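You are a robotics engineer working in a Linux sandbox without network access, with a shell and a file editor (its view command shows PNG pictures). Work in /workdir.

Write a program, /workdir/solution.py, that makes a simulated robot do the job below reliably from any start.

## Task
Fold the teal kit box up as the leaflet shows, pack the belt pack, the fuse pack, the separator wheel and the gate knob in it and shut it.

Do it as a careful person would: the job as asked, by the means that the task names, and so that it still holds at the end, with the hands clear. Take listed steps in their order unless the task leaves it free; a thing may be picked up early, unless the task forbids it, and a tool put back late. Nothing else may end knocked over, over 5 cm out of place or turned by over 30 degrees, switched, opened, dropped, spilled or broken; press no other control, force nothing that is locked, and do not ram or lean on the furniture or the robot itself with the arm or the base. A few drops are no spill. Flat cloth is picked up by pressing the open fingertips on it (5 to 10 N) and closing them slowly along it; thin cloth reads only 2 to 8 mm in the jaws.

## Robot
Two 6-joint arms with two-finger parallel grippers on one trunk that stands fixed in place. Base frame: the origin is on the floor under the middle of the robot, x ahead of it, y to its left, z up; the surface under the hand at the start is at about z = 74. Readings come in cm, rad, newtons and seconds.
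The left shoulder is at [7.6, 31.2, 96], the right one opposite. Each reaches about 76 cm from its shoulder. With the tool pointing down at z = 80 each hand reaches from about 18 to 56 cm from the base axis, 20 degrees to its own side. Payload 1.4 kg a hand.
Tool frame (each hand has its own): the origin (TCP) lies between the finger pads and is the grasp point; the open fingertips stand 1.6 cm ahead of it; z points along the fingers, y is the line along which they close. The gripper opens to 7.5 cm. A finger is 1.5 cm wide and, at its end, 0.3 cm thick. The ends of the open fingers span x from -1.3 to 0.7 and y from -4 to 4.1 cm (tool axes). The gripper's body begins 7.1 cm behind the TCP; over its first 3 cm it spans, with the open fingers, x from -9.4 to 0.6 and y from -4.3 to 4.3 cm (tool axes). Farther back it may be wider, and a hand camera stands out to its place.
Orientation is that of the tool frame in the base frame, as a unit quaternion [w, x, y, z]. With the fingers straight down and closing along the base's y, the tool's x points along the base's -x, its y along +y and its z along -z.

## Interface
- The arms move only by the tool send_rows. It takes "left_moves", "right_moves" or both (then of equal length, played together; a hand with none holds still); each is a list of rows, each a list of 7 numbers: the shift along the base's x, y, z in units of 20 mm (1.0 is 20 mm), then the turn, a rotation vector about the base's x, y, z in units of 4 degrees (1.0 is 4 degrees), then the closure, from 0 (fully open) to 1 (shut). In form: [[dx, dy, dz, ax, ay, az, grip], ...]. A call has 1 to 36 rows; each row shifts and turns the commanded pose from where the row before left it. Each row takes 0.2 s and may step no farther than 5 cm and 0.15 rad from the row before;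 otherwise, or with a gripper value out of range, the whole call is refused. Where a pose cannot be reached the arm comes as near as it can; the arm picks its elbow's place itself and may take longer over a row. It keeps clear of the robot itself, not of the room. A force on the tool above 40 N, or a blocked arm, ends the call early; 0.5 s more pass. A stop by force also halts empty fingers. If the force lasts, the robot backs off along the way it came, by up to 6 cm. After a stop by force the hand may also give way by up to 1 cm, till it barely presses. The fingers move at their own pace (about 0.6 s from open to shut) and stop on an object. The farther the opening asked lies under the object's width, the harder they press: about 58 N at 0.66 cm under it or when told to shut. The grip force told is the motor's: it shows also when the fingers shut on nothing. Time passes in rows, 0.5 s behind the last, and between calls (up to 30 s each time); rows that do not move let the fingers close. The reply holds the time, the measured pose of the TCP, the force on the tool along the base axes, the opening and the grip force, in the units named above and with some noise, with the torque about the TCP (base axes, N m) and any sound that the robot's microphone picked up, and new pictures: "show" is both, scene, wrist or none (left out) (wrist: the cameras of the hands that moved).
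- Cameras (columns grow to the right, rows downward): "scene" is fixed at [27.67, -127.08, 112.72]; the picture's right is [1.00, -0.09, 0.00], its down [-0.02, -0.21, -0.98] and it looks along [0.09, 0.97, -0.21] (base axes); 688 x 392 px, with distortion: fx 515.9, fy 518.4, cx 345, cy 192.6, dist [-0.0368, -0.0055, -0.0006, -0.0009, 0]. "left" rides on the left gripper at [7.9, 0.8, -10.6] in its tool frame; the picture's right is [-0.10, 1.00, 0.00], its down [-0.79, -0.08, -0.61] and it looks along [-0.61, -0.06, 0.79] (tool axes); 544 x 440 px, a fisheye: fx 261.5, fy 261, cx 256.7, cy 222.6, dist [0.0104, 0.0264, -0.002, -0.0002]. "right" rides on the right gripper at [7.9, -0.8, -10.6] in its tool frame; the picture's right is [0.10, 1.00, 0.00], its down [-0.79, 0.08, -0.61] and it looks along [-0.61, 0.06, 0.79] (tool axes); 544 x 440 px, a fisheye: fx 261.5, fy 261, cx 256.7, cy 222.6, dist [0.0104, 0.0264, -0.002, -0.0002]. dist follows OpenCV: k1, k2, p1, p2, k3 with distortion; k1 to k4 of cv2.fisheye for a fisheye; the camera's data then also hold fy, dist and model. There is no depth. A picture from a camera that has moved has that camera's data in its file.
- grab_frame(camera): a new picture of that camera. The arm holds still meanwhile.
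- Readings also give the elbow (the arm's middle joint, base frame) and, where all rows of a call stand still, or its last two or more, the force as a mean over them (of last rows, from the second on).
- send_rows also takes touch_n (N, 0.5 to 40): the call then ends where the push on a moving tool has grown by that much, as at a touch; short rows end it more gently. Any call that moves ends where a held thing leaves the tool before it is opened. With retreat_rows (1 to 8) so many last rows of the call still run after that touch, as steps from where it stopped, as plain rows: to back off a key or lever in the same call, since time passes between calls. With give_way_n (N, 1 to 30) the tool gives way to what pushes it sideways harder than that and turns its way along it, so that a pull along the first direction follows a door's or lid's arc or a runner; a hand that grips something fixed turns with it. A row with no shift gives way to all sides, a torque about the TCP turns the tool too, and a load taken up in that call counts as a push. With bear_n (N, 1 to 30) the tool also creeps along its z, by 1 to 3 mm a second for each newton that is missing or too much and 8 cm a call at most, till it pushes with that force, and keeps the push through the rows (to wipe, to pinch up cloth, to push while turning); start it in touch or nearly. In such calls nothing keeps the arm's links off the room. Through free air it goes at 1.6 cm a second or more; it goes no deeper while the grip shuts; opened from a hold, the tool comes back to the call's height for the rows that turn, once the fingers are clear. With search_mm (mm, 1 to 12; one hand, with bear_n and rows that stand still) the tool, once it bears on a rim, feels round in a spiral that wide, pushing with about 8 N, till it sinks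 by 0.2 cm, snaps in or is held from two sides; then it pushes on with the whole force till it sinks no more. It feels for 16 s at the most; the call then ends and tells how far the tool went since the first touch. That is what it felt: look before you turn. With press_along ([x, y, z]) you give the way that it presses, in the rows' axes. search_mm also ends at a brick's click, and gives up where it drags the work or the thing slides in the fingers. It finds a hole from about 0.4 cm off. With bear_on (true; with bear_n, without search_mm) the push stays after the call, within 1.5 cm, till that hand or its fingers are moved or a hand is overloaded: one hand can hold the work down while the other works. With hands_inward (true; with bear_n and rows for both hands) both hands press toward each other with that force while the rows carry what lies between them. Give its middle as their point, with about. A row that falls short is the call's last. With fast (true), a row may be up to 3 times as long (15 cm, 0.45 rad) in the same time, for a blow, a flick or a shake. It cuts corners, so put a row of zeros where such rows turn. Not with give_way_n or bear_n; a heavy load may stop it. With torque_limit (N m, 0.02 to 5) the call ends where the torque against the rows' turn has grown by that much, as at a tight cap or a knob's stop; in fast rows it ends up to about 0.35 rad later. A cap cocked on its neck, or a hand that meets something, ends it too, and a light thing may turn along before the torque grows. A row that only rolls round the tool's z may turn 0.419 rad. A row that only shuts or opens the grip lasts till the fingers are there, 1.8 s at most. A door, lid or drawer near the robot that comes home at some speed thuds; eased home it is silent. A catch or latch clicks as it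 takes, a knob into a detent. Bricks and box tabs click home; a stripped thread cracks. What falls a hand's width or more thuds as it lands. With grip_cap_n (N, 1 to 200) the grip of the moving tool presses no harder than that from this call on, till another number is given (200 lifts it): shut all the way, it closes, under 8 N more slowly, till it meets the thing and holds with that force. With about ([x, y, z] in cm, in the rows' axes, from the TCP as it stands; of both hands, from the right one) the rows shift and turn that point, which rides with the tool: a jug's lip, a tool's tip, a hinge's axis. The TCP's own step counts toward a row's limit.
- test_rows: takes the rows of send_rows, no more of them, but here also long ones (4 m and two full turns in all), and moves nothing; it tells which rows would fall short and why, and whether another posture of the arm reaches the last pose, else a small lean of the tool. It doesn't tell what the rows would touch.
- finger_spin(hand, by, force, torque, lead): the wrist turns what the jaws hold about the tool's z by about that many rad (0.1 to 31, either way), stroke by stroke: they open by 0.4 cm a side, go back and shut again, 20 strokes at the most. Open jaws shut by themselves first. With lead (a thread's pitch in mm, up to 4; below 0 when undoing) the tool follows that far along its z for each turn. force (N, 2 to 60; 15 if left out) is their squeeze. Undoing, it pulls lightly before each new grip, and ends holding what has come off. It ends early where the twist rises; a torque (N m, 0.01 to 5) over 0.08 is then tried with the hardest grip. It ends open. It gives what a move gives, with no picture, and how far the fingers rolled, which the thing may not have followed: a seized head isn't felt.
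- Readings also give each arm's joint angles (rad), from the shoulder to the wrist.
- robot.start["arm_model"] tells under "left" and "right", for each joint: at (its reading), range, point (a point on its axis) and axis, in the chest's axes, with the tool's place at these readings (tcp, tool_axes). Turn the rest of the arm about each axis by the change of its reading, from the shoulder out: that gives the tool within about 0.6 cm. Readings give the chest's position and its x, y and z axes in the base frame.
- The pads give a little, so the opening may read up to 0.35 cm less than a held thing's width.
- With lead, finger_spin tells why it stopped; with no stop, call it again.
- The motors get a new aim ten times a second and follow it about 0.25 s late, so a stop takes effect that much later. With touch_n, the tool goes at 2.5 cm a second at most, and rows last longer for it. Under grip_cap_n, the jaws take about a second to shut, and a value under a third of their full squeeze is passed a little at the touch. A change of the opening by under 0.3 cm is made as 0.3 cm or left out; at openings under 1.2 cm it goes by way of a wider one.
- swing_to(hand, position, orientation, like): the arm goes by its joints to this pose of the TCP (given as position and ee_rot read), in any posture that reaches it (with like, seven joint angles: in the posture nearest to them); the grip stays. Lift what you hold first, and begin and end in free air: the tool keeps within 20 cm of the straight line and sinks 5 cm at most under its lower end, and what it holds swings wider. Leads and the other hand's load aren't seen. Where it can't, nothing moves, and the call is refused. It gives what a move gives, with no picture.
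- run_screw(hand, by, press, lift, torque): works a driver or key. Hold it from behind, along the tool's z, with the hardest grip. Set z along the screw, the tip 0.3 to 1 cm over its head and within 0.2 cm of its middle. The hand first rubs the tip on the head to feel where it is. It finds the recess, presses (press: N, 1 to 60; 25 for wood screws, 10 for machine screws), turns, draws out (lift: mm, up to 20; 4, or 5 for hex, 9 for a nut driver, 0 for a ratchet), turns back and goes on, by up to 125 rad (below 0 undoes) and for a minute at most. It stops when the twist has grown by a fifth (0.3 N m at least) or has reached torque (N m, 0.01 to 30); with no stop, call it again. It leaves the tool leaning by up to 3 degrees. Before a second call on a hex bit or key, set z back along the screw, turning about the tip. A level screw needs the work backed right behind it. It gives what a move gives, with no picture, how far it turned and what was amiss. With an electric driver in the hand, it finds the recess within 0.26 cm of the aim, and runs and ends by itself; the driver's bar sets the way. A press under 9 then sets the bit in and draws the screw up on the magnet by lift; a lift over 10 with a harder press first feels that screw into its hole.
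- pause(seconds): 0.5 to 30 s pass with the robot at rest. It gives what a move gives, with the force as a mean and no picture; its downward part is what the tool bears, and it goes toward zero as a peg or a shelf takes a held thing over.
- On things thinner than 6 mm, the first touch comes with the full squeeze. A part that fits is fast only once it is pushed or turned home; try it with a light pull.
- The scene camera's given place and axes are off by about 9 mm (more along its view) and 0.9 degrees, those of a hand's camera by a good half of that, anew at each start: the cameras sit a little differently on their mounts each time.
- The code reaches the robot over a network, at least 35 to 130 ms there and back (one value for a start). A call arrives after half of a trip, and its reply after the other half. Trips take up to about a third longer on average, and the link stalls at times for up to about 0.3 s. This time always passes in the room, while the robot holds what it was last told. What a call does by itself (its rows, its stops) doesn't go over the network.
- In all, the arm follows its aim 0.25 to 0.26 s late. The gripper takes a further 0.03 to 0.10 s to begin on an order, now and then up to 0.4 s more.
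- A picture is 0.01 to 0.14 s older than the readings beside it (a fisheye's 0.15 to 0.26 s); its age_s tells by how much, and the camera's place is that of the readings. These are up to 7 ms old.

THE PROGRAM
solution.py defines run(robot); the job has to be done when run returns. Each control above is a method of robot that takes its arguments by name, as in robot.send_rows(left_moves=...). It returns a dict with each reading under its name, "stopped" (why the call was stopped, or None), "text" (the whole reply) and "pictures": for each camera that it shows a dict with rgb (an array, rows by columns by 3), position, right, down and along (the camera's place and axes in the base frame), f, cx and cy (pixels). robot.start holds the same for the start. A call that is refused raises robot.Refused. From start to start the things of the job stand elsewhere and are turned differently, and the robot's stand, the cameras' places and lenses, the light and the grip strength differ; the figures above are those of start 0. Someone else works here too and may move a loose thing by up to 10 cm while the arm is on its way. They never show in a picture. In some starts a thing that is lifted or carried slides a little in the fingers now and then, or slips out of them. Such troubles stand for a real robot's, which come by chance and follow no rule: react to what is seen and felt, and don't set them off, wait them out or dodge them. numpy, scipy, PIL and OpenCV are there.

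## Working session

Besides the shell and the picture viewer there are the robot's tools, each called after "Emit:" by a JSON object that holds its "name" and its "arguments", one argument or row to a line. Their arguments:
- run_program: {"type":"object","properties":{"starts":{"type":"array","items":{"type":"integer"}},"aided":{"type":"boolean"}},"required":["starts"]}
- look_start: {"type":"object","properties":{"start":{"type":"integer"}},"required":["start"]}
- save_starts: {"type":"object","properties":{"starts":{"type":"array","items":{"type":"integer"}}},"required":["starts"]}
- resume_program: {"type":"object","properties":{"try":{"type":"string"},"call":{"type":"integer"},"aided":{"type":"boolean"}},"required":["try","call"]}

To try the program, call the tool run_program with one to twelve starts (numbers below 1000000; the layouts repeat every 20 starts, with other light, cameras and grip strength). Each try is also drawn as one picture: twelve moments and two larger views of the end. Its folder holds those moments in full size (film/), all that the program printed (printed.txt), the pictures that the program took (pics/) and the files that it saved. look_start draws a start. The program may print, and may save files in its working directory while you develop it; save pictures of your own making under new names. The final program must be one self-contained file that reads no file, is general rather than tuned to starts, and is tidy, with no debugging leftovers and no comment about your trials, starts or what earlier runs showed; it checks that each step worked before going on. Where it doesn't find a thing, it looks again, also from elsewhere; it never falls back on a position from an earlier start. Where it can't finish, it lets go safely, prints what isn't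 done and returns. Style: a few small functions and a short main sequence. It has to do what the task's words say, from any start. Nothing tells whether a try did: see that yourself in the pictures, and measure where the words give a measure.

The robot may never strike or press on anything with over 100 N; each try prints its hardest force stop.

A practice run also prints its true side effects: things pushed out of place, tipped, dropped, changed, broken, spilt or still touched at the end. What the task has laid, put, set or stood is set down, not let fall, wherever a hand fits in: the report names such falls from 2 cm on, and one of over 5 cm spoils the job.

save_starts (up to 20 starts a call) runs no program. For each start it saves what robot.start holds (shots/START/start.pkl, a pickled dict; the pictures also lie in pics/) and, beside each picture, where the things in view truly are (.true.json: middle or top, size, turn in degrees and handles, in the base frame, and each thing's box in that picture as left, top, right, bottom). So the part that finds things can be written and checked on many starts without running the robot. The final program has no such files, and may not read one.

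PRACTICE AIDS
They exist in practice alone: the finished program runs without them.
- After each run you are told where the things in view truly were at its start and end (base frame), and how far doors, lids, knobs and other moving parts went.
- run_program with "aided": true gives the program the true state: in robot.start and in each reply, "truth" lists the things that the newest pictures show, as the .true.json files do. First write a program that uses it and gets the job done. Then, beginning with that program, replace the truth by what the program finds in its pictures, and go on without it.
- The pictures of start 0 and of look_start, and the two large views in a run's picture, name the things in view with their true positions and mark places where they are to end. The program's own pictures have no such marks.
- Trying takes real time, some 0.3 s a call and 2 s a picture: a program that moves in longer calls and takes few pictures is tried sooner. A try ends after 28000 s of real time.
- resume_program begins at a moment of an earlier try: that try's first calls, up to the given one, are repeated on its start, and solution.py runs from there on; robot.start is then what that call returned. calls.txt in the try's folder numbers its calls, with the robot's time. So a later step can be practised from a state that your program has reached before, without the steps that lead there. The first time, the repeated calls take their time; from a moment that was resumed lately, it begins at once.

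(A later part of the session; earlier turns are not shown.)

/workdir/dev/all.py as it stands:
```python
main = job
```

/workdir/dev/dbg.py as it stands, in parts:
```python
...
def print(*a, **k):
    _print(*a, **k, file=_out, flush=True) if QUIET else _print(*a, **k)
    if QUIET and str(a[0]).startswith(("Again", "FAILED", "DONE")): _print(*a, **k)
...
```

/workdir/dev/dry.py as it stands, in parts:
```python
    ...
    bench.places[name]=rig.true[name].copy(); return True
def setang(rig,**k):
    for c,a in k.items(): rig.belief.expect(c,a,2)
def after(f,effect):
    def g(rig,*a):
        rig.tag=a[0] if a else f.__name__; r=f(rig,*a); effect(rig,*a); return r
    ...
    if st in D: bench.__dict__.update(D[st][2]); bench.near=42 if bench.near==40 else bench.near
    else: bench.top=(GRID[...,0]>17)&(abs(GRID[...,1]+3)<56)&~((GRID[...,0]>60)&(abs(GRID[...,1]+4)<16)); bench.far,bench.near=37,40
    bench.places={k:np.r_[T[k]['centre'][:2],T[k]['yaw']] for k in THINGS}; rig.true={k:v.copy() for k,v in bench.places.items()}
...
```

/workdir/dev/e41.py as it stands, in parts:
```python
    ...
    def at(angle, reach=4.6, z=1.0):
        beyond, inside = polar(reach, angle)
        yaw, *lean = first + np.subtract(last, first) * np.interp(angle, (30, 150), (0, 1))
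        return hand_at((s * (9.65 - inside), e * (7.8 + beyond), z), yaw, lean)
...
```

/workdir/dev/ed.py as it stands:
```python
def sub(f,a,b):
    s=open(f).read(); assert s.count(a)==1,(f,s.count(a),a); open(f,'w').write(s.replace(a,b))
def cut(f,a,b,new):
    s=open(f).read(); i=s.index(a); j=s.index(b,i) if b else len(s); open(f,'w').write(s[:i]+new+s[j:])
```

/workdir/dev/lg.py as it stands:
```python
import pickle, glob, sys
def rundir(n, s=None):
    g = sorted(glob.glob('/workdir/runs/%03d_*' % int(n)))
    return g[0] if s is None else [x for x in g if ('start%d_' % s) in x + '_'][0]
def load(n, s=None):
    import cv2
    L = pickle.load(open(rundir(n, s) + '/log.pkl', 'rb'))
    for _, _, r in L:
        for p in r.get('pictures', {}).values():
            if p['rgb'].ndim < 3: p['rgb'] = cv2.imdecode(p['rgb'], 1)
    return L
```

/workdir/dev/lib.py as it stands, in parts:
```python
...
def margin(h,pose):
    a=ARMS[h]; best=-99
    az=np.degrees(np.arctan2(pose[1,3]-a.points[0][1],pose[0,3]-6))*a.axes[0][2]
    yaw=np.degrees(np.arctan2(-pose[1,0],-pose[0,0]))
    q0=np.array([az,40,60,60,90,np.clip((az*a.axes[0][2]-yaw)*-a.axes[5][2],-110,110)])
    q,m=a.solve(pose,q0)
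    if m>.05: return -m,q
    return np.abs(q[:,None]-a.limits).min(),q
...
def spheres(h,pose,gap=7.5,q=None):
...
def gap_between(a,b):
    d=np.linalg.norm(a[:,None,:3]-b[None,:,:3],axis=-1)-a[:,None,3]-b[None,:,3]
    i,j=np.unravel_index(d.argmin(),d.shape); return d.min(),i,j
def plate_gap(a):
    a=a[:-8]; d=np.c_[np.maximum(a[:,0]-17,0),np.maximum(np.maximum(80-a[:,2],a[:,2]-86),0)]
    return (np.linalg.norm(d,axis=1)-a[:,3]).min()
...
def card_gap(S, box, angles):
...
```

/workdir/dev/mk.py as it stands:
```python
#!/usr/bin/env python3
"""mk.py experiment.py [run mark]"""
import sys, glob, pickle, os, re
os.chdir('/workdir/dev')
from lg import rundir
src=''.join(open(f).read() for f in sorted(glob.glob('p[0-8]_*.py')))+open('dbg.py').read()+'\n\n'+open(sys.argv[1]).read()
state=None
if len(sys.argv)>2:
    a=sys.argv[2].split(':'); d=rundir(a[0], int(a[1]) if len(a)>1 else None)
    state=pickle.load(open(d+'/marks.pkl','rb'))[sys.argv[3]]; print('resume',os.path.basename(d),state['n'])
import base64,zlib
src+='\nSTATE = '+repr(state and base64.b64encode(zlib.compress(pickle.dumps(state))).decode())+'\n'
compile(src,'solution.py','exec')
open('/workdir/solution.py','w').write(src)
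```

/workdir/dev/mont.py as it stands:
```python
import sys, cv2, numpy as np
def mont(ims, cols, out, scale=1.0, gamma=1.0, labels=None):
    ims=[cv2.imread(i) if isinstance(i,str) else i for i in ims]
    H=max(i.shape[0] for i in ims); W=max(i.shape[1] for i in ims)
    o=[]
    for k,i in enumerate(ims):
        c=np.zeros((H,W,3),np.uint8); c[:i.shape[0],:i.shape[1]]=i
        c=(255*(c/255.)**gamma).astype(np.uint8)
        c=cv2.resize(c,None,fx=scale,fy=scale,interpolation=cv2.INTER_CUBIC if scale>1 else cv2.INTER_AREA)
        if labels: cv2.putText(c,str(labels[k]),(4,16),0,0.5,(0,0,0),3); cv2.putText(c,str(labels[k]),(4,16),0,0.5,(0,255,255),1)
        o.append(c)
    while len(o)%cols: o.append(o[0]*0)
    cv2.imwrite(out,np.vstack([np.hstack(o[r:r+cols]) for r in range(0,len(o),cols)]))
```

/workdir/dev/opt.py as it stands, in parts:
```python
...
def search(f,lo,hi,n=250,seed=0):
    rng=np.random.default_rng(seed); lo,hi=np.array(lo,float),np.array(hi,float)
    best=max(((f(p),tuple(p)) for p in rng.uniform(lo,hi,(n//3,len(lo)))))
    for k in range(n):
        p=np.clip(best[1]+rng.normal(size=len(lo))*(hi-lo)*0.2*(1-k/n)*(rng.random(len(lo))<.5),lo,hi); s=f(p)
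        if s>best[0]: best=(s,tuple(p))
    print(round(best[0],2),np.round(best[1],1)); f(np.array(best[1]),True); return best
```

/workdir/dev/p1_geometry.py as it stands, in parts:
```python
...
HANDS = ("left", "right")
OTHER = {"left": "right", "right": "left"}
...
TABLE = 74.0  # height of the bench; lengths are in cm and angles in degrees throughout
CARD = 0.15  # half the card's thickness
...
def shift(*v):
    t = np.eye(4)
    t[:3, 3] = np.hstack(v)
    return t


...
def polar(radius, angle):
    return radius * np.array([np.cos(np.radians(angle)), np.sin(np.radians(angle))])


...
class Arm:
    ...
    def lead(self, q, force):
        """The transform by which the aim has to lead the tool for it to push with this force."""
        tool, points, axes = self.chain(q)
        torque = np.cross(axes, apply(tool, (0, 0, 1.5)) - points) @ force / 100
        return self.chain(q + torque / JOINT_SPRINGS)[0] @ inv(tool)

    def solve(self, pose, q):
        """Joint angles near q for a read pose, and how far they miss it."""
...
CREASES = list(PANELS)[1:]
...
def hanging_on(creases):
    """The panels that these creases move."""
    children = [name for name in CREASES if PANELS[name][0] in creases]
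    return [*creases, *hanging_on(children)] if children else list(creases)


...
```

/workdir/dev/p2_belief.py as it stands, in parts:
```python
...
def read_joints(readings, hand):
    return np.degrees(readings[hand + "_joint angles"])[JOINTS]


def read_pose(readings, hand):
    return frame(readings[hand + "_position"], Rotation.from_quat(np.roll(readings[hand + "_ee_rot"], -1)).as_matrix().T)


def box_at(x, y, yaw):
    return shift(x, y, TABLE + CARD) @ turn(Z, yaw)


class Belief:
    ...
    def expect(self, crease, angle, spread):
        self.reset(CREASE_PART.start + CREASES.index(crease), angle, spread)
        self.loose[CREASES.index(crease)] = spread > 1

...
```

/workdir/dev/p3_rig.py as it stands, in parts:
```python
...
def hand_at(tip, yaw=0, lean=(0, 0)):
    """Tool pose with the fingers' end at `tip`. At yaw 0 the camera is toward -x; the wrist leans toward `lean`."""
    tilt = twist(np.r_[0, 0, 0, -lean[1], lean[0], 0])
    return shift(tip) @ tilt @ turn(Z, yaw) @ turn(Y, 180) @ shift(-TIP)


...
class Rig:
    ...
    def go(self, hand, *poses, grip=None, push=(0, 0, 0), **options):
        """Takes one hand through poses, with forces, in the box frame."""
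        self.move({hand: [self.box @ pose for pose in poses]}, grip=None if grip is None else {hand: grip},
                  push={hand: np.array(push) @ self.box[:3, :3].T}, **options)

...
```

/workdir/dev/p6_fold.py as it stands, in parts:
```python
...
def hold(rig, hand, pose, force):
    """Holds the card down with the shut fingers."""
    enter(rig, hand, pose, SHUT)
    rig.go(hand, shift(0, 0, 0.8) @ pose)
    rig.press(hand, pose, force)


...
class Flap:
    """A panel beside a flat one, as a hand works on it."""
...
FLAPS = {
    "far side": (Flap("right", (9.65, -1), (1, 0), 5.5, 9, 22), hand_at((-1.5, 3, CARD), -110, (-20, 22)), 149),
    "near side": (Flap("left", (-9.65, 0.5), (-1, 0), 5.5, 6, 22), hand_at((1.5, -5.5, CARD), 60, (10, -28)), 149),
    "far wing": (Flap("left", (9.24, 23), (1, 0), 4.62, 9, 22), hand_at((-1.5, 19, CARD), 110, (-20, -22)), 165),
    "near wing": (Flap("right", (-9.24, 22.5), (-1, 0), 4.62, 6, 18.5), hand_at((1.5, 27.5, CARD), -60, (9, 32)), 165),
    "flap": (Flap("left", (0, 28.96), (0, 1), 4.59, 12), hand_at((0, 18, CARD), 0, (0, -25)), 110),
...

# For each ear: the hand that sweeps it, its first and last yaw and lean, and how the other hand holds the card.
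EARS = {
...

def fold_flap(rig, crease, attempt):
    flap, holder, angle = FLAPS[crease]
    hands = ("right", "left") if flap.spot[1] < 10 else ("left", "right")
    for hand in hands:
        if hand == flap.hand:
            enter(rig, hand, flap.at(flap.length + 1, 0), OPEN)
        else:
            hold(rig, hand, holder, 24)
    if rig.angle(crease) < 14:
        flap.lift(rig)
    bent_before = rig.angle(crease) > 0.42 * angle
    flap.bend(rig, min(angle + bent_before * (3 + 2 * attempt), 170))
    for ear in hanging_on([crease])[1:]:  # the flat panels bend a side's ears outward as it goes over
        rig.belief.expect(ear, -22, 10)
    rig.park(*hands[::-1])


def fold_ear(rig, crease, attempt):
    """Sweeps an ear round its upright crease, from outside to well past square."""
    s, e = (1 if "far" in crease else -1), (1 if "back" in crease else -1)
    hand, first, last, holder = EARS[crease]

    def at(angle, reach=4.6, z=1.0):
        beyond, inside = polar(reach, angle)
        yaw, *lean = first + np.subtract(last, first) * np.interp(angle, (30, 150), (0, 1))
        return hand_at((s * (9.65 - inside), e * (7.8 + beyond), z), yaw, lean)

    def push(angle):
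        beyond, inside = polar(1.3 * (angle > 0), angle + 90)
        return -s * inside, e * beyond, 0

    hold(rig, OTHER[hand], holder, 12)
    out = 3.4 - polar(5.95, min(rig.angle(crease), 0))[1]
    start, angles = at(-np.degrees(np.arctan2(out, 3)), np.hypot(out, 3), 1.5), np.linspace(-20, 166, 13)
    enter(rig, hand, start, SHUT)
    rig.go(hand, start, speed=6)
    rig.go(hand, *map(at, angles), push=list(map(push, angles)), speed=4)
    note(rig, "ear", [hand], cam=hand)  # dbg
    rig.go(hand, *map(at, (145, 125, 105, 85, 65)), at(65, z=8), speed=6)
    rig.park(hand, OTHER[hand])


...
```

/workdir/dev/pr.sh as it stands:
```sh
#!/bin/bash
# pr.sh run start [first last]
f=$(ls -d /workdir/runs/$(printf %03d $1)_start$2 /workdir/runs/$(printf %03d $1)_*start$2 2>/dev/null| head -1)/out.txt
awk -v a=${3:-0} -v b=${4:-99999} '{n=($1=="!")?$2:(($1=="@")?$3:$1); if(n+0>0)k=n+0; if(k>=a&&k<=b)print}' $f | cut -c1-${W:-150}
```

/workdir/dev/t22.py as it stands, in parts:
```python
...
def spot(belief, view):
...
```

View /tmp/a.png

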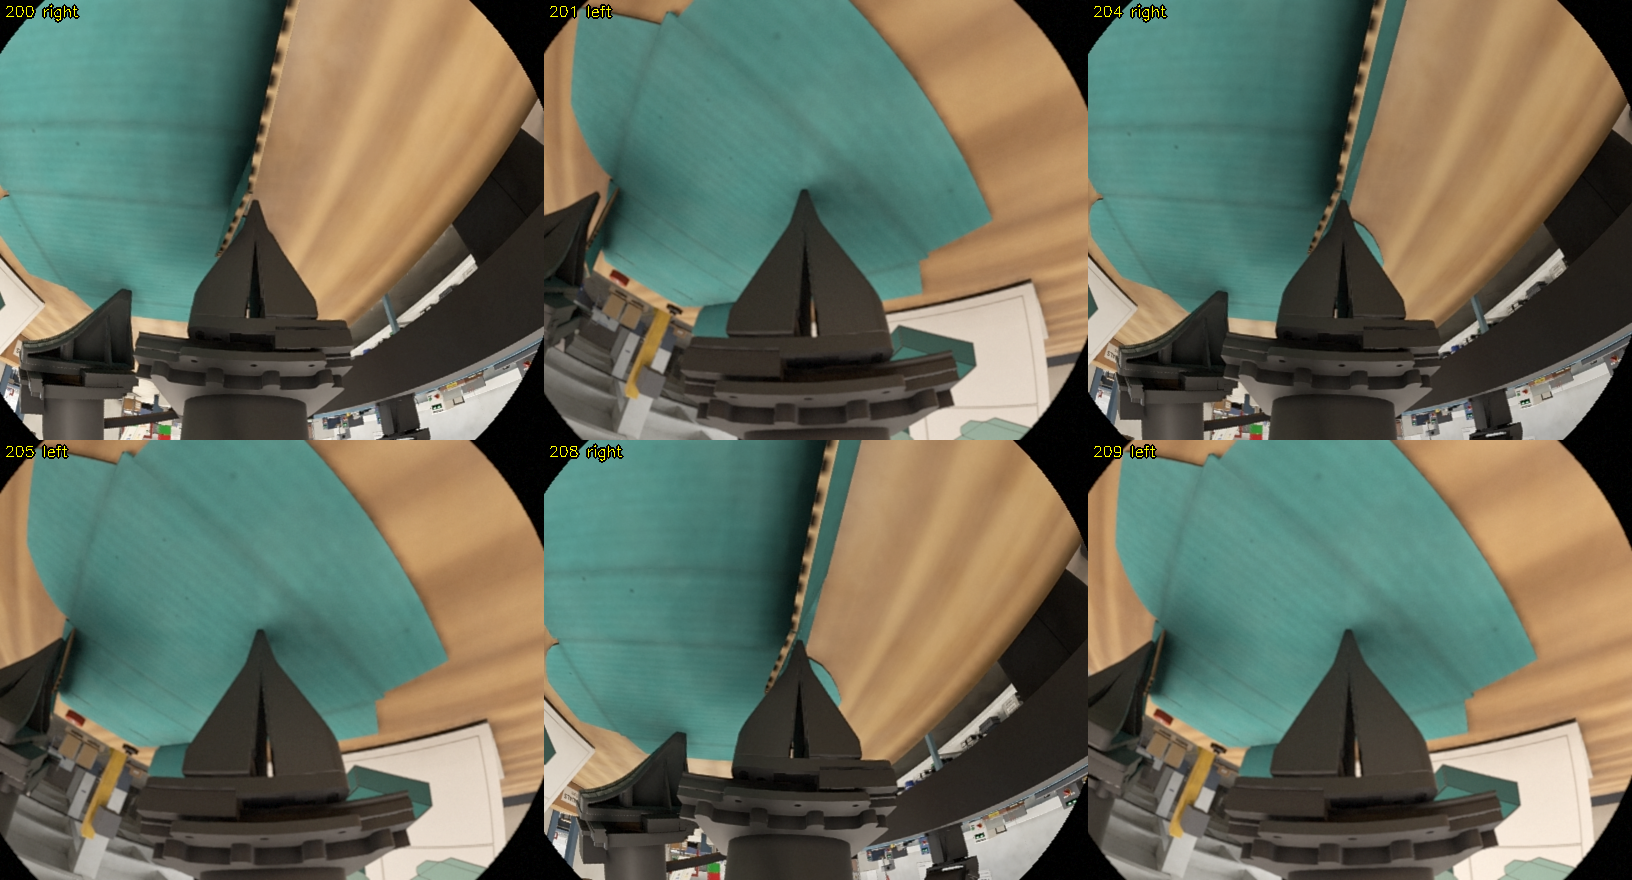

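```bash
cd /workdir/dev; python3 - <<'EOF'
from ed import *
cut('p6_fold.py','# For each ear','def fold_flap','''# For each ear: the hand that sweeps it, and its first and last yaw and lean. It leans away from the ear, to push low.
EARS = {
    "near back ear": ("left", (54, -8, 18), (50, 16, 18)),
    "near front ear": ("right", (-82, -8, -18), (-72, 16, -18)),
    "far back ear": ("left", (70, 2, 25), (68, -20, 18)),
    "far front ear": ("right", (-88, 7, -20), (-88, -16, -18)),
}


''')
sub('p6_fold.py','hand, first, last, holder = EARS','hand, first, last = EARS')
sub('p6_fold.py','hold(rig, OTHER[hand], holder, 12)','hold(rig, OTHER[hand], hand_at((0, -16, CARD), 20, (0, -15)) if e > 0 else hand_at((0, 21, CARD), -20, (0, 15)), 14)')
sub('p6_fold.py','''    rig.go(hand, *map(at, (145, 125''','''    rig.go(hand, *map(at, (145, 125''')
sub('dry.py',"bench.far,bench.near=37,40","bench.far,bench.near=37,42")
EOF
./dry.py 12 -dx=1.2 -da=-5 | grep "ear "| grep -v "near wing" & ./dry.py 0 -dx=-1.2 -da=5 | grep "ear "| grep -v "near wing"; wait; ./dry.py 4 -dx=-1.2 -da=-5 | grep "ear "| grep -v "near wing"; ./mk.py all.py 60:2 near_side
```

```text
  near side fold_flap:205>park:166 rows 18 {'apart': (2.2, 0, 'aim', 82, 89)}
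  near back ear fold_ear:226 rows 6 {'plate': (0.4, 5, 'aim', 'left')}
  near back ear fold_ear:227 rows 31 {'plate': (0.6, 0, 'aim', 'left')}
  far back ear fold_ear:227 rows 31 {'lim': (4, 26, 'left', 5)}
  far front ear fold_ear:225>enter:31 rows 23 {'lim': (0, 18, 'right', 3)}
  near back ear fold_ear:227 rows 31 {'elbow': (35, 30, 'left')}
  near back ear fold_ear:229 rows 16 {'elbow': (37, 0, 'left')}
  far back ear fold_ear:225>enter:31 rows 20 {'elbow': (36, 14, 'left')}
  far back ear fold_ear:226 rows 6 {'elbow': (36, 0, 'left')}
  near side fold_flap:200>lift:132>press:146 rows 2 {'plate': (1.7, 1, 'aim', 'left')}
  near back ear fold_ear:226 rows 6 {'plate': (0.1, 5, 'aim', 'left')}
  near back ear fold_ear:227 rows 31 {'plate': (0.2, 0, 'aim', 'left')}
  near front ear fold_ear:226 rows 6 {'plate': (-1.9, 5, 'aim', 'right'), 'lim': (3, 5, 'right', 2)}
  near front ear fold_ear:227 rows 31 {'plate': (-1.5, 0, 'aim', 'right')}
  far back ear fold_ear:226 rows 6 {'leaf': (0.1, 5, 'left')}
  far back ear fold_ear:227 rows 31 {'leaf': (0.5, 0, 'left')}
resume 060_start2 180
```

```bash
cd /workdir/dev; python3 - <<'EOF'
from ed import *
sub('p6_fold.py','np.interp(angle, (30, 150), (0, 1))','np.interp(angle, (-50, -20, 30, 150), (0.35, 0, 0, 1))')
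sub('p6_fold.py','("left", (70, 2, 25), (68, -20, 18))','("left", (78, 2, 25), (66, -20, 18))')
sub('dry.py','''def setang(rig,**k):
    for c,a in k.items(): rig.belief.expect(c,a,2)''','''def setang(rig,**k):
    for c,a in k.items():
        rig.belief.expect(c,a,2)
        for ear in hanging_on([c])[1:] if 'side' in c else (): rig.belief.expect(ear,-15,2)''')
EOF
./dry.py 4 -dx=1.2 -da=-5 | grep "ear \|leaf"| grep -v "near wing" & ./dry.py 4 -dx=-1.2 -da=-5 | grep "ear "| grep -v "near wing"; wait;  ./mk.py all.py 60:2 near_side
```

```text
  near side fold_flap:200>lift:132>press:146 rows 2 {'plate': (1.7, 1, 'aim', 'left')}
  near front ear fold_ear:226 rows 6 {'plate': (0.5, 5, 'aim', 'right')}
  near front ear fold_ear:227 rows 30 {'plate': (0.7, 0, 'aim', 'right')}
  far back ear fold_ear:226 rows 6 {'leaf': (0.6, 5, 'left')}
  far back ear fold_ear:227 rows 30 {'leaf': (0.8, 0, 'left')}
  far wing fold_flap:200>lift:131 rows 4 {'leaf': (0.7, 3, 'left')}
  far wing fold_flap:200>lift:132>press:146 rows 4 {'leaf': (0.1, 3, 'left')}
  far wing fold_flap:200>lift:135 rows 15 {'leaf': (0.3, 0, 'left')}
  far wing fold_flap:200>lift:144 rows 8 {'leaf': (1.4, 7, 'left')}
  far wing fold_flap:202>bend:149 rows 4 {'leaf': (0.6, 3, 'left')}
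  far wing fold_flap:202>bend:150 rows 14 {'leaf': (0.7, 0, 'left')}
resume 060_start2 180
```

```bash
cd /workdir/dev; ./mk.py all.py
```

```text
(no output)
```

Emit:
{"name": "run_program", "arguments": {
  "starts": [2,4,12],
  "aided": true
}}

```text
start 2: the program ran to its end; ended at 1270 s after 695 calls; force stops 0; side effects: none; picture: runs/062_start2/film.png
truly, at the start (base frame, cm): teal kit box middle [35.8, -1.5, 74.1], turned -3.0 degrees; belt pack middle [41.7, 39.2, 74.9], turned 58.0 degrees; teal kit box inside top [35.8, -1.3, 74.3], turned -3.0 degrees; fuse pack middle [33.6, 51.9, 74.8], turned 39.0 degrees; separator wheel middle [38.2, -34.1, 74.9], turned 90.0 degrees; gate knob middle [55.0, -11.4, 75.0], turned -49.0 degrees; teal kit box lid middle [37.1, 19.8, 74.1], turned to 0.0 degrees (shut 90.0, open 0.0); teal kit box lid flap middle [37.7, 29.7, 74.1], turned to 0.0 degrees (shut 90.0, open 0.0); teal kit box right lid wing middle [48.4, 19.4, 74.1], turned to 0.0 degrees (shut 90.0, open 0.0); teal kit box left lid wing middle [25.8, 20.8, 74.1], turned to 0.0 degrees (shut 90.0, open 0.0); teal kit box back wall middle [36.5, 9.4, 74.1], turned to -0.0 degrees (shut 90.0, open 0.0); teal kit box left front ear middle [22.8, -11.5, 74.1], turned to -0.0 degrees (shut 90.0, open 0.0); teal kit box left side middle [23.4, -0.8, 74.1], turned to 0.0 degrees (shut 90.0, open 0.0); teal kit box right back ear middle [48.8, 8.5, 74.1], turned to 0.0 degrees (shut 90.0, open 0.0); teal kit box left back ear middle [24.1, 10.0, 74.1], turned to 0.0 degrees (shut 90.0, open 0.0); teal kit box front wall middle [35.2, -12.4, 74.1], turned to -0.0 degrees (shut 90.0, open 0.0)
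truly, at the end (base frame, cm): teal kit box middle [38.4, -4.1, 74.1], turned 0.0 degrees; teal kit box wall top middle [38.4, -12.0, 79.7], turned to 87.4 degrees (shut 90.0, open 0.0); teal kit box front wall middle [38.4, -12.3, 76.9], turned to 89.5 degrees (shut 90.0, open 0.0); teal kit box lid flap middle [38.4, -11.2, 77.6], turned to 88.2 degrees (shut 90.0, open 0.0); teal kit box lid middle [38.4, -3.4, 79.8], turned to 91.5 degrees (shut 90.0, open 0.0); teal kit box back wall middle [38.5, 4.1, 76.9], turned to 87.7 degrees (shut 90.0, open 0.0); teal kit box left lid wing middle [29.5, -3.8, 77.7], turned to 96.4 degrees (shut 90.0, open 0.0); teal kit box left side middle [28.7, -4.1, 76.9], turned to 89.2 degrees (shut 90.0, open 0.0); teal kit box left back ear middle [31.7, 3.7, 76.9], turned to 89.5 degrees (shut 90.0, open 0.0); teal kit box right side middle [48.1, -4.2, 76.9], turned to 89.2 degrees (shut 90.0, open 0.0); leaflet middle [70.3, 2.6, 87.3], turned -87.0 degrees
truly, parts that move: teal kit box lid turns from 90 (shut) to 0 (open) degrees: 0 at the start, -0.5 to 91.5 on the way, 91.5 at the end; teal kit box lid flap turns from 90 (shut) to 0 (open) degrees: 0 at the start, 0 to 104.7 on the way, 88.2 at the end; teal kit box right lid wing turns from 90 (shut) to 0 (open) degrees: 0 at the start, 0 to 172 on the way, 102.5 at the end; teal kit box left lid wing turns from 90 (shut) to 0 (open) degrees: 0 at the start, 0 to 162.6 on the way, 96.4 at the end; teal kit box back wall turns from 90 (shut) to 0 (open) degrees: -0 at the start, -0.1 to 90.5 on the way, 87.7 at the end; teal kit box left front ear turns from 90 (shut) to 0 (open) degrees: -0 at the start, -27.9 to 172 on the way, 89.6 at the end; teal kit box left side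 turns from 90 (shut) to 0 (open) degrees: 0 at the start, 0 to 146.4 on the way, 89.2 at the end; teal kit box right back ear turns from 90 (shut) to 0 (open) degrees: 0 at the start, -27.3 to 172 on the way, 89.4 at the end
DONE

start 4: the program ran to its end; ended at 1193 s after 662 calls; force stops 0; side effects: none; picture: runs/062_start4/film.png
truly, at the start (base frame, cm): teal kit box middle [33.3, -13.9, 74.1], turned -15.0 degrees; belt pack middle [60.4, 22.3, 74.9], turned 111.0 degrees; teal kit box inside top [33.3, -13.8, 74.3], turned -15.0 degrees; fuse pack middle [32.4, 26.3, 74.8], turned -98.0 degrees; separator wheel middle [61.7, -35.4, 74.9], turned 74.0 degrees; gate knob middle [22.6, -47.1, 75.0], turned 166.0 degrees; teal kit box left back ear middle [24.0, -0.4, 74.1], turned to 0.0 degrees (shut 90.0, open 0.0); teal kit box left lid wing middle [27.7, 9.9, 74.1], turned to 0.0 degrees (shut 90.0, open 0.0); teal kit box back wall middle [36.0, -3.4, 74.1], turned to -0.0 degrees (shut 90.0, open 0.0); teal kit box front wall middle [30.5, -24.5, 74.1], turned to -0.0 degrees (shut 90.0, open 0.0); teal kit box wall top middle [29.8, -27.5, 74.1], turned to -0.0 degrees (shut 90.0, open 0.0); teal kit box lid middle [38.6, 6.7, 74.1], turned to 0.0 degrees (shut 90.0, open 0.0); teal kit box inner wall middle [29.0, -30.4, 74.1], turned to -0.0 degrees (shut 90.0, open 0.0); teal kit box left side middle [21.2, -10.8, 74.1], turned to 0.0 degrees (shut 90.0, open 0.0); teal kit box right front ear middle [42.6, -27.5, 74.1], turned to -0.0 degrees (shut 90.0, open 0.0); teal kit box left front ear middle [18.6, -21.2, 74.1], turned to -0.0 degrees (shut 90.0, open 0.0)
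truly, at the end (base frame, cm): teal kit box wall top middle [38.2, -11.6, 79.7], turned to 89.3 degrees (shut 90.0, open 0.0); teal kit box front wall middle [38.2, -11.9, 76.9], turned to 89.5 degrees (shut 90.0, open 0.0); teal kit box inner wall middle [38.2, -11.2, 77.0], turned to 89.9 degrees (shut 90.0, open 0.0); teal kit box back wall middle [38.4, 4.5, 76.9], turned to 88.2 degrees (shut 90.0, open 0.0); teal kit box left back ear middle [31.7, 4.2, 76.9], turned to 89.5 degrees (shut 90.0, open 0.0); teal kit box lid middle [38.3, -3.0, 79.6], turned to 92.2 degrees (shut 90.0, open 0.0); teal kit box left lid wing middle [29.5, -3.2, 77.5], turned to 99.6 degrees (shut 90.0, open 0.0); teal kit box left side middle [28.6, -3.6, 76.9], turned to 89.3 degrees (shut 90.0, open 0.0); teal kit box right side middle [48.0, -3.8, 76.9], turned to 89.6 degrees (shut 90.0, open 0.0); leaflet middle [65.1, -6.3, 87.3], turned -85.0 degrees
truly, parts that move: teal kit box left back ear turns from 90 (shut) to 0 (open) degrees: 0 at the start, -27.9 to 172 on the way, 89.5 at the end; teal kit box left lid wing turns from 90 (shut) to 0 (open) degrees: 0 at the start, 0 to 167.7 on the way, 99.6 at the end; teal kit box back wall turns from 90 (shut) to 0 (open) degrees: -0 at the start, -0.1 to 90.5 on the way, 88.2 at the end; teal kit box front wall turns from 90 (shut) to 0 (open) degrees: -0 at the start, -0 to 90.3 on the way, 89.5 at the end; teal kit box wall top turns from 90 (shut) to 0 (open) degrees: -0 at the start, -0.4 to 97.3 on the way, 89.3 at the end; teal kit box lid turns from 90 (shut) to 0 (open) degrees: 0 at the start, -0.7 to 92.2 on the way, 92.2 at the end; teal kit box inner wall turns from 90 (shut) to 0 (open) degrees: -0 at the start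, -0 to 109.7 on the way, 89.9 at the end; teal kit box left side turns from 90 (shut) to 0 (open) degrees: 0 at the start, 0 to 146.9 on the way, 89.3 at the end
DONE

start 12: the program ran to its end; ended at 1047 s after 600 calls; force stops 1, the hardest at 42 N; side effects: none; picture: runs/062_start12/film.png
truly, at the start (base frame, cm): teal kit box middle [45.2, -8.7, 74.1], turned -13.0 degrees; belt pack middle [60.1, 34.1, 74.9], turned 98.0 degrees; teal kit box inside top [45.2, -8.5, 74.3], turned -13.0 degrees; fuse pack middle [40.5, 32.1, 74.8], turned 124.0 degrees; separator wheel middle [51.0, -43.0, 74.9], turned -112.0 degrees; gate knob middle [56.8, -30.3, 75.0], turned -96.0 degrees; teal kit box left back ear middle [35.6, 4.6, 74.1], turned to 0.0 degrees (shut 90.0, open 0.0); teal kit box left front ear middle [30.7, -16.3, 74.1], turned to -0.0 degrees (shut 90.0, open 0.0); teal kit box left side middle [33.1, -5.8, 74.1], turned to 0.0 degrees (shut 90.0, open 0.0); teal kit box left lid wing middle [39.2, 15.0, 74.1], turned to 0.0 degrees (shut 90.0, open 0.0); teal kit box front wall middle [42.7, -19.3, 74.1], turned to -0.0 degrees (shut 90.0, open 0.0); teal kit box wall top middle [42.0, -22.3, 74.1], turned to -0.0 degrees (shut 90.0, open 0.0); teal kit box inner wall middle [41.3, -25.3, 74.1], turned to -0.0 degrees (shut 90.0, open 0.0); teal kit box back wall middle [47.7, 1.9, 74.1], turned to -0.0 degrees (shut 90.0, open 0.0); teal kit box lid middle [50.1, 12.1, 74.1], turned to 0.0 degrees (shut 90.0, open 0.0); teal kit box right front ear middle [54.8, -22.0, 74.1], turned to -0.0 degrees (shut 90.0, open 0.0)
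truly, at the end (base frame, cm): teal kit box middle [47.2, -9.8, 74.1], turned -1.0 degrees; belt pack middle [51.4, 38.2, 74.9], turned 103.0 degrees; teal kit box inside top [47.2, -9.6, 74.3], turned -1.0 degrees; fuse pack middle [40.5, 36.0, 74.8], turned 130.0 degrees; separator wheel middle [51.0, -43.0, 74.9], turned -112.0 degrees; gate knob middle [47.1, -37.5, 75.0], turned -104.0 degrees; teal kit box wall top middle [47.1, -17.6, 79.7], turned to 87.7 degrees (shut 90.0, open 0.0); teal kit box lid flap middle [47.8, 21.5, 74.2], turned to 0.3 degrees (shut 90.0, open 0.0); teal kit box front wall middle [47.1, -18.0, 76.9], turned to 89.5 degrees (shut 90.0, open 0.0); teal kit box inner wall middle [47.1, -17.3, 77.0], turned to 91.6 degrees (shut 90.0, open 0.0); teal kit box left lid wing middle [36.3, 12.1, 74.2], turned to 0.5 degrees (shut 90.0, open 0.0); teal kit box left side middle [37.5, -9.6, 76.9], turned to 89.1 degrees (shut 90.0, open 0.0); teal kit box lid middle [47.6, 11.5, 74.1], turned to -0.0 degrees (shut 90.0, open 0.0); teal kit box right lid wing middle [56.4, 11.7, 76.2], turned to 102.5 degrees (shut 90.0, open 0.0); teal kit box right side middle [56.9, -10.0, 76.9], turned to 89.1 degrees (shut 90.0, open 0.0); teal kit box left back ear middle [40.6, -1.7, 76.9], turned to 86.4 degrees (shut 90.0, open 0.0)
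truly, parts that move: teal kit box left back ear turns from 90 (shut) to 0 (open) degrees: 0 at the start, -30.2 to 170.3 on the way, 86.4 at the end; teal kit box left front ear turns from 90 (shut) to 0 (open) degrees: -0 at the start, -30.2 to 172 on the way, 89.6 at the end; teal kit box left side turns from 90 (shut) to 0 (open) degrees: 0 at the start, 0 to 147.5 on the way, 89.1 at the end; teal kit box left lid wing turns from 90 (shut) to 0 (open) degrees: 0 at the start, 0 to 0.6 on the way, 0.5 at the end; teal kit box front wall turns from 90 (shut) to 0 (open) degrees: -0 at the start, -0.2 to 90.4 on the way, 89.5 at the end; teal kit box wall top turns from 90 (shut) to 0 (open) degrees: -0 at the start, -0.3 to 97.1 on the way, 87.7 at the end; teal kit box inner wall turns from 90 (shut) to 0 (open) degrees: -0 at the start, -0 to 109.7 on the way, 91.6 at the end; teal kit box back wall turns from 90 (shut) to 0 (open) degrees: -0 at the start, -0.1 to 0.2 on the way, 0 at the end
Again: the finger slipped off the card's edge.
Again: the finger slipped off the card's edge.
Again: the box is not as expected.
Again: a move was stopped.
Again: a move was stopped.
Again: a move was stopped.
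Again: a move was stopped.
Again: a move was stopped.
Again: a move was stopped.
FAILED ['run:1572', 'job:1458', 'fold_up:1452', 'fold:1318', 'repeat:997'] Failed('the near wing does not stay folded')
```

```bash
cd /workdir/dev; W=260 ./pr.sh 62 12 | grep -n "" | sed -n '/far_wing/,$p' | cut -d: -f2- | head -40; W=200 ./pr.sh 62 12 | grep -B4 -A3 "Again: the box"
```

```text
@ far_wing 449
465 dragged  t 801 box (46.4 -10.6 -1.8) true (46.7 -10.1 -1) |  | 256/301 230/220 255/258
483 dragged  t 824 box (46.8 -10.6 -1.4) true (47 -10.1 -1) |  | 263/267 227/220 249/266
   ! 492 ['right hand : row 16 (row 16: the arm would meet the other arm; short by 1.9 cm and 0.0 rad)']
   ! 493 ['left hand : row 3 (row 3: the arm would meet the other arm; short by 0.3 cm and 0.017 rad)']
Again: a move was stopped.
498 seen     t 854 box (46.7 -10.5 -1.4) true (47 -10 -1) | newi 0/5 | 225/224 282/271 316/306
@ near_wing 499
515 dragged  t 875 box (46.9 -10.3 -1.7) true (47.2 -9.7 -1) | newi 0/0 | 259/270 205/200 264/271
   ! 523 ['right hand : row 16 (row 16: the arm would meet the other arm; short by 2.5 cm and 0.0 rad)']
Again: a move was stopped.
529 seen     t 905 box (46.9 -10.3 -1.4) true (47.2 -9.8 -1) | newi 0/5 | 207/186 283/272 319/307
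@ near_wing_ 530
   ! 536 ['right hand : row 16 (row 16: the arm would meet the other arm; short by 2.6 cm and 0.0 rad)']
   ! 537 ['stopped in row 5 (left hand): the force on the tool passed its limit at 42 N (the readings are from after the stop); the commanded pose is now the mea']
Again: a move was stopped.
542 seen     t 932 box (46.8 -10.4 -1.2) true (47.1 -9.9 -1) | newi 0/4 | 211/207 317/322 351/356
@ near_wing__ 543
559 dragged  t 955 box (46.9 -10.4 -1.4) true (47.2 -9.9 -1) | newi 0/-0 | 260/269 229/220 251/264
   ! 567 ['right hand : row 16 (row 16: the arm would meet the other arm; short by 2.3 cm and 0.0 rad)']
Again: a move was stopped.
573 seen     t 985 box (46.9 -10.3 -1.3) true (47.2 -9.8 -1) | newi 0/4 | 223/220 317/318 350/352
@ near_wing___ 574
   ! 580 ['right hand : row 16 (row 16: the arm would meet the other arm; short by 2.5 cm and 0.0 rad)']
Again: a move was stopped.
586 seen     t 1014 box (46.9 -10.3 -1.4) true (47.2 -9.8 -1) | newi 0/4 | 223/221 307/303 341/337
@ near_wing____ 587
   ! 593 ['right hand : row 16 (row 16: the arm would meet the other arm; short by 2.5 cm and 0.0 rad)']
Again: a move was stopped.
599 seen     t 1042 box (47 -10.2 -1.5) true (47.2 -9.8 -1) | newi 0/4 | 220/218 302/296 336/330
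@ near_wing_____ 600
FAILED ['run:1572', 'job:1458', 'fold_up:1452', 'fold:1318', 'repeat:997'] Failed('the near wing does not stay folded')
190 lifted     l (-9.3 0 4.7) off (3.3 -0.5 0.3) F (-9 6 -2)
Again: the finger slipped off the card's edge.
195 seen     t 300 box (47.2 -12 -1) true (47.5 -11.3 0) | nesi 46/-64 | 108/108 191/205 238/271
@ near_side_ 196
Again: the box is not as expected.
211 seen     t 330 box (47.1 -12 -0.9) true (47.5 -11.3 0) | nesi 46/46 | 58/107 191/206 248/261
@ near_side__ 212
225 over       l (-8.8 0.4 3.5) off (-0.8 -0.1 0) F (-4 1 1) | nesi=104 fafrea=-14 fasi=87 fabaea=-14 (47.5 -11.3 0 0)
```

```bash
cd /workdir/dev; sed -n '/^def check/,$p' lib.py | tail -n +9; cat opt.py | head -60; cat > t28.py <<'EOF'
exec(open('lib.py').read())
import sys
for run,s in ((62,12),(62,2),(62,4),(59,12),(59,8)):
    L=load(run,s); best=[]
    for i,(n,k,r) in enumerate(L):
        if 'left_position' in r and n=='send_rows':
            S={h:spheres(h,read_pose(r,h),r[h+'_grip_width'],read_joints(r,h)) for h in HANDS}
            d,a,b=gap_between(S['left'],S['right']); best.append((round(float(d),1),i,int(a),int(b),'meet' in r['text']))
    print(run,s,len(S['left']),sorted(best)[:9])
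EOF
python3 t28.py
```

```text
def card_gap(S, box, angles):
    best=(99,None)
    for name,pose in panel_poses(angles).items():
        p=apply(inv(box@pose),S[:,:3]); c=np.array(PANELS[name][3]); n=unit((np.roll(c,-1,0)-c)[:,::-1]*[1,-1])
        out=np.maximum((p[:,:2]@n.T-(c*n).sum(1)).max(1),0)
        d=(np.hypot(out,p[:,2])-S[:,3]-CARD).min()
        if d<best[0] and abs((box@pose)[2,2])<0.99: best=(d,name)
    return best
from lib import *
def score(B,worker,keys,holder,verbose=False,angles={}):
    h=OTHER[worker]; m,q=margin(h,B@holder)
    if m<0: return m-20
    SH=spheres(h,B@holder,0,q); SH2=spheres(h,B@shift(0,0,4)@holder,0)
    low=lambda S:(S[:22,2]-S[:22,3]).min()-TABLE
    sc=dict(hlim=(m-8)/3,hplate=plate_gap(SH)-2,hlow=low(SH)-3.2,helbow=(q[2]-45)/3,hcard=card_gap(SH,B,angles)[0]-1.2)
    for i,(pose,push,gap) in enumerate(keys):
        m,q=margin(worker,B@pose)
        if m<0: return m-20
        P=ARMS[worker].lead(q,np.array(push,float))@B@pose if np.any(push) else B@pose
        S=spheres(worker,P,gap,None if np.any(push) else q)
        sc["apart%d"%i]=gap_between(S,SH)[0]-2.5; sc["plate%d"%i]=plate_gap(S)-1.8; sc["lim%d"%i]=(m-6)/3; sc["elbow%d"%i]=(q[2]-42)/3; sc["low%d"%i]=low(S)-3
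    if verbose: print({k:round(float(v),1) for k,v in sorted(sc.items(),key=lambda kv:kv[1])[:5]})
    return min(sc.values())
def search(f,lo,hi,n=250,seed=0):
    rng=np.random.default_rng(seed); lo,hi=np.array(lo,float),np.array(hi,float)
    best=max(((f(p),tuple(p)) for p in rng.uniform(lo,hi,(n//3,len(lo)))))
    for k in range(n):
        p=np.clip(best[1]+rng.normal(size=len(lo))*(hi-lo)*0.2*(1-k/n)*(rng.random(len(lo))<.5),lo,hi); s=f(p)
        if s>best[0]: best=(s,tuple(p))
    print(round(best[0],2),np.round(best[1],1)); f(np.array(best[1]),True); return best
62 12 102 [(2.8, 171, 82, 90, False), (3.0, 240, 82, 90, False), (3.1, 190, 82, 91, False), (3.3, 165, 82, 89, False), (3.4, 493, 88, 82, True), (3.5, 492, 88, 82, True), (3.6, 184, 82, 89, False), (3.6, 204, 82, 89, False), (3.6, 220, 82, 89, False)]
62 2 102 [(2.7, 455, 90, 82, False), (2.8, 430, 88, 82, False), (3.5, 665, 12, 14, False), (3.6, 437, 90, 82, False), (3.8, 188, 82, 90, False), (4.1, 664, 82, 14, False), (4.3, 162, 82, 89, False), (4.4, 440, 90, 82, False), (4.6, 447, 90, 82, False)]
62 4 102 [(2.8, 446, 90, 82, False), (2.9, 422, 88, 82, False), (3.0, 322, 82, 82, False), (3.2, 324, 82, 82, False), (3.3, 635, 12, 14, False), (3.4, 189, 82, 90, False), (3.5, 325, 82, 82, False), (3.6, 326, 82, 82, False), (3.8, 428, 90, 82, False)]
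59 12 102 [(2.6, 282, 59, 5, False), (2.8, 1125, 90, 82, False), (3.2, 1106, 89, 82, False), (3.3, 1112, 90, 82, False), (3.5, 423, 82, 90, False), (3.6, 276, 82, 89, False), (3.6, 340, 82, 91, False), (3.8, 1376, 12, 14, False), (4.0, 334, 82, 89, False)]
59 8 102 [(2.5, 1162, 82, 82, False), (2.8, 1209, 82, 82, False), (3.2, 782, 82, 82, False), (3.2, 957, 90, 82, False), (3.3, 937, 89, 82, False), (3.3, 1161, 82, 14, False), (3.4, 835, 82, 82, False), (3.5, 784, 82, 82, False), (3.5, 1208, 82, 14, False)]
```

```bash
cd /workdir/dev; cat > /workdir/solution.py <<'EOF'
import numpy as np
def run(robot):
    def show(tag, r):
        print(tag, r["left_position"], r["right_position"], r["stopped"], [x[:200] for x in r["text"].split("\n") if "row" in x])
    def go(hand, d, n):
        r = robot.send_rows(**{hand + "_moves": [[d[0] / 2 / n, d[1] / 2 / n, d[2] / 2 / n, 0, 0, 0, 0]] * n}); show(f"{hand} {d}", r)
    show("start", robot.start)
    go("right", (35, 0, 0), 20)
    go("right", (-35, 0, 0), 20)
    go("left", (0, -40, 0), 20)
    go("right", (0, 30, 0), 20)
    go("right", (0, -30, 0), 20)
    go("right", (-25, 10, -8), 20)
    go("right", (25, -10, 8), 20)
EOF
```

```text
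(no output)
```

Emit:
{"name": "resume_program", "arguments": {
  "try": "053_start2",
  "call": 0
}}

```text
refused: call: 1 to 24 in that try
```

Emit:
{"name": "resume_program", "arguments": {
  "try": "053_start2",
  "call": 1
}}

```text
start 2: the program ran to its end; ended at 27 s after 7 calls; force stops 0; side effects: none; picture: runs/063_start2/film.png
truly, at the start (base frame, cm): teal kit box middle [35.8, -1.5, 74.1], turned -3.0 degrees; belt pack middle [41.7, 39.2, 74.9], turned 58.0 degrees; teal kit box inside top [35.8, -1.3, 74.3], turned -3.0 degrees; fuse pack middle [33.6, 51.9, 74.8], turned 39.0 degrees; separator wheel middle [38.2, -34.1, 74.9], turned 90.0 degrees; gate knob middle [55.0, -11.4, 75.0], turned -49.0 degrees; teal kit box lid middle [37.1, 19.8, 74.1], turned to 0.0 degrees (shut 90.0, open 0.0); teal kit box lid flap middle [37.7, 29.7, 74.1], turned to 0.0 degrees (shut 90.0, open 0.0); teal kit box right lid wing middle [48.4, 19.4, 74.1], turned to 0.0 degrees (shut 90.0, open 0.0); teal kit box left lid wing middle [25.8, 20.8, 74.1], turned to 0.0 degrees (shut 90.0, open 0.0); teal kit box back wall middle [36.5, 9.4, 74.1], turned to -0.0 degrees (shut 90.0, open 0.0); teal kit box left front ear middle [22.8, -11.5, 74.1], turned to -0.0 degrees (shut 90.0, open 0.0); teal kit box left side middle [23.4, -0.8, 74.1], turned to 0.0 degrees (shut 90.0, open 0.0); teal kit box right back ear middle [48.8, 8.5, 74.1], turned to 0.0 degrees (shut 90.0, open 0.0); teal kit box left back ear middle [24.1, 10.0, 74.1], turned to 0.0 degrees (shut 90.0, open 0.0); teal kit box front wall middle [35.2, -12.4, 74.1], turned to -0.0 degrees (shut 90.0, open 0.0)
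truly, at the end (base frame, cm): teal kit box middle [35.8, -1.5, 74.1], turned -3.0 degrees; belt pack middle [41.7, 39.2, 74.9], turned 58.0 degrees; teal kit box inside top [35.8, -1.3, 74.3], turned -3.0 degrees; fuse pack middle [33.6, 51.9, 74.8], turned 39.0 degrees; separator wheel middle [38.2, -34.1, 74.9], turned 90.0 degrees; gate knob middle [55.0, -11.4, 75.0], turned -49.0 degrees; teal kit box back wall middle [36.5, 9.4, 74.1], turned to -0.0 degrees (shut 90.0, open 0.0); teal kit box left back ear middle [24.1, 10.0, 74.1], turned to 0.0 degrees (shut 90.0, open 0.0); teal kit box lid middle [37.1, 19.8, 74.1], turned to 0.0 degrees (shut 90.0, open 0.0); teal kit box left side middle [23.4, -0.8, 74.1], turned to 0.0 degrees (shut 90.0, open 0.0); teal kit box left lid wing middle [25.8, 20.8, 74.1], turned to 0.0 degrees (shut 90.0, open 0.0); teal kit box right back ear middle [48.8, 8.5, 74.1], turned to 0.0 degrees (shut 90.0, open 0.0); teal kit box right side middle [48.2, -2.3, 74.1], turned to 0.0 degrees (shut 90.0, open 0.0); teal kit box right lid wing middle [48.4, 19.4, 74.1], turned to 0.0 degrees (shut 90.0, open 0.0); teal kit box front wall middle [35.2, -12.4, 74.1], turned to -0.0 degrees (shut 90.0, open 0.0); teal kit box lid flap middle [37.7, 29.7, 74.1], turned to 0.0 degrees (shut 90.0, open 0.0)
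truly, parts that move: teal kit box lid turns from 90 (shut) to 0 (open) degrees: 0 at the start, 0 to 0 on the way, 0 at the end; teal kit box lid flap turns from 90 (shut) to 0 (open) degrees: 0 at the start, 0 to 0 on the way, 0 at the end; teal kit box right lid wing turns from 90 (shut) to 0 (open) degrees: 0 at the start, 0 to 0 on the way, 0 at the end; teal kit box left lid wing turns from 90 (shut) to 0 (open) degrees: 0 at the start, 0 to 0 on the way, 0 at the end; teal kit box back wall turns from 90 (shut) to 0 (open) degrees: -0 at the start, -0 to -0 on the way, -0 at the end; teal kit box left front ear turns from 90 (shut) to 0 (open) degrees: -0 at the start, -0 to -0 on the way, -0 at the end; teal kit box left side turns from 90 (shut) to 0 (open) degrees: 0 at the start, 0 to 0 on the way, 0 at the end; teal kit box right back ear turns from 90 (shut) to 0 (open) degrees: 0 at the start, 0 to 0 on the way, 0 at the end
start [33.56, 32.82, 97.38] [33.94, -38.75, 97.52] None []
right (35, 0, 0) [33.49, 32.87, 97.42] [38.72, -39.05, 97.24] None ['right hand out of reach, approached as far as the arm can: row 3 (row 3: joint 4 at its end (1 is at the shoulder); short by 1.0 cm and 0.0 rad)']
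right (-35, 0, 0) [33.49, 32.87, 97.45] [11.92, -38.85, 97.21] None ["right hand out of reach, approached as far as the arm can: row 16 (row 16: the arm would meet the robot's body; short by 1.8 cm and 0.0 rad)"]
left (0, -40, 0) [33.35, 8.21, 97.45] [11.78, -38.87, 97.15] None ['left hand out of reach, approached as far as the arm can: row 13 (row 13: joint 4 at its end (1 is at the shoulder); short by 1.1 cm and 0.0 rad)']
right (0, 30, 0) [33.37, 8.19, 97.47] [11.78, -38.87, 97.14] None ["right hand out of reach, approached as far as the arm can: row 1 (row 1: the arm would meet the robot's body; short by 1.6 cm and 0.0 rad)"]
right (0, -30, 0) [33.37, 8.18, 97.47] [11.85, -69.17, 97.26] None []
right (-25, 10, -8) [33.38, 8.17, 97.47] [-13.29, -58.78, 89.16] None []
right (25, -10, 8) [33.39, 8.16, 97.47] [11.71, -69.38, 97.29] None []
```

```bash
cd /workdir/dev; cat > t29.py <<'EOF'
from opt import *
import sys
name=sys.argv[1]
F0,H0,_=FLAPS[name]
A={c:90 for c in CREASES if c not in("back","lid","flap","near wing","far wing")} if "wing" in name else {}
if name=="near wing": A["far wing"]=100
if name=="near side": A["far side"]=88
def keys(F):
    L=F.length; o=F.out
    return [(shift(0,0,8.5)@F.at(L+1,0),(0,0,0),7.5),(F.at(L,0),-9*o,7.5),(F.at(*polar(L,48)),-9*o,7.5),(F.at(*polar(L,70)-(0,1.1)),-4*o,7.5),(F.at(-1.3,L-2,3,10),-6*o,3),(F.at(*polar(L-1.7,160),3,10),-2*o-8*Z,3),(shift(0,0,4)@F.at(2,L+1.5,5),(0,0,0),5)]
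places=[(38.3,-10.5,4),(43,-9,-4),(49.2,-10.5,-4),(49.2,-12,4)] if "near" in name else [(34.8,-9,4),(38.2,-11,-4),(38.2,-9,4)]
def f(p,verbose=False):
    F=Flap(F0.hand,F0.spot[:2],F0.out[:2],F0.length,F0.lean,p[5]); F.spot[1]=p[6]
    H=hand_at((p[0],p[1],CARD),p[2],(p[3],p[4])); K=keys(F); out=[]
    for pl in places:
        B=box_at(*pl); h=OTHER[F.hand]; m,q=margin(h,B@H)
        if m<0: return m-20
        SH=spheres(h,B@H,0,q); low=lambda S:(S[:22,2]-S[:22,3]).min()-TABLE
        sc=dict(hlim=(m-6)/2,hplate=plate_gap(SH)-1.5,hlow=2*(low(SH)-2.5),helbow=(q[2]-40)/2,hcard=2*(card_gap(SH,B,A)[0]-1))
        for i,(pose,push,gap) in enumerate(K):
            m,q=margin(F.hand,B@pose)
            if m<0: return m-20
            P=ARMS[F.hand].lead(q,B[:3,:3]@np.array(push,float))@B@pose
            S=spheres(F.hand,P,gap,ARMS[F.hand].solve(P,q)[0]); S0=spheres(F.hand,B@pose,gap,q)
            sc["apart%d"%i]=gap_between(S,SH)[0]-4; sc["plate%d"%i]=2*(plate_gap(S)-0.5); sc["lim%d"%i]=(m-3)/2; sc["elbow%d"%i]=(q[2]-38)/2; sc["low%d"%i]=2*(low(S0)-2.5)
            sc["card%d"%i]=2*(card_gap(np.r_[S0[:22],S0[-22:]],B,A)[0]-1)
        out+=[(v,k,pl) for k,v in sc.items()]
    if verbose: print([(round(float(v),1),k,pl) for v,k,pl in sorted(out)[:7]])
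    return min(out)[0]
if name=="near wing":
    f([1.5,27.5,-60,9,32,18.5,22.5],True); search(f,[-2,22,-130,-15,10,12,20.5],[5,32,40,30,45,30,25],500,int(sys.argv[2]))
if name=="near side":
    f([1.5,-5.5,60,10,-28,22,.5],True); search(f,[-2,-12,-40,-15,-45,15,-1],[5,-2,130,30,-10,30,3],500,int(sys.argv[2]))
if name=="far wing":
    f([-1.5,19,110,-20,-22,22,23],True); search(f,[-5,15,40,-35,-40,15,21],[2,22,150,0,-5,30,25],500,int(sys.argv[2]))
EOF
(timeout 560 python3 t29.py "near wing" 0 > /tmp/o1 &  timeout 560 python3 t29.py "near side" 0 > /tmp/o2; wait); cat /tmp/o1 /tmp/o2
```

```text
1.57 [  2.   30.1  -3.7 -15.   38.6  17.3  20.5]
[(1.6, 'card1', (49.2, -10.5, -4)), (1.6, 'card1', (38.3, -10.5, 4)), (1.6, 'card1', (43, -9, -4)), (1.6, 'card1', (49.2, -12, 4)), (1.6, 'elbow6', (49.2, -10.5, -4)), (2.2, 'apart1', (49.2, -12, 4)), (2.3, 'apart1', (38.3, -10.5, 4))]
[(-2.4, 'apart3', (49.2, -12, 4)), (-2.3, 'apart2', (49.2, -12, 4)), (-2.3, 'helbow', (49.2, -12, 4)), (-2.1, 'apart4', (49.2, -12, 4)), (-1.8, 'apart0', (49.2, -12, 4)), (-1.6, 'apart1', (49.2, -12, 4)), (-1.4, 'apart6', (38.3, -10.5, 4))]
4.94 [  2.5 -12.   59.6  -0.3 -29.7  28.1   3. ]
[(4.9, 'hcard', (49.2, -10.5, -4)), (4.9, 'hcard', (49.2, -12, 4)), (4.9, 'hcard', (38.3, -10.5, 4)), (4.9, 'hcard', (43, -9, -4)), (4.9, 'apart3', (43, -9, -4)), (4.9, 'apart3', (49.2, -10.5, -4)), (5.0, 'hlow', (38.3, -10.5, 4))]
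```

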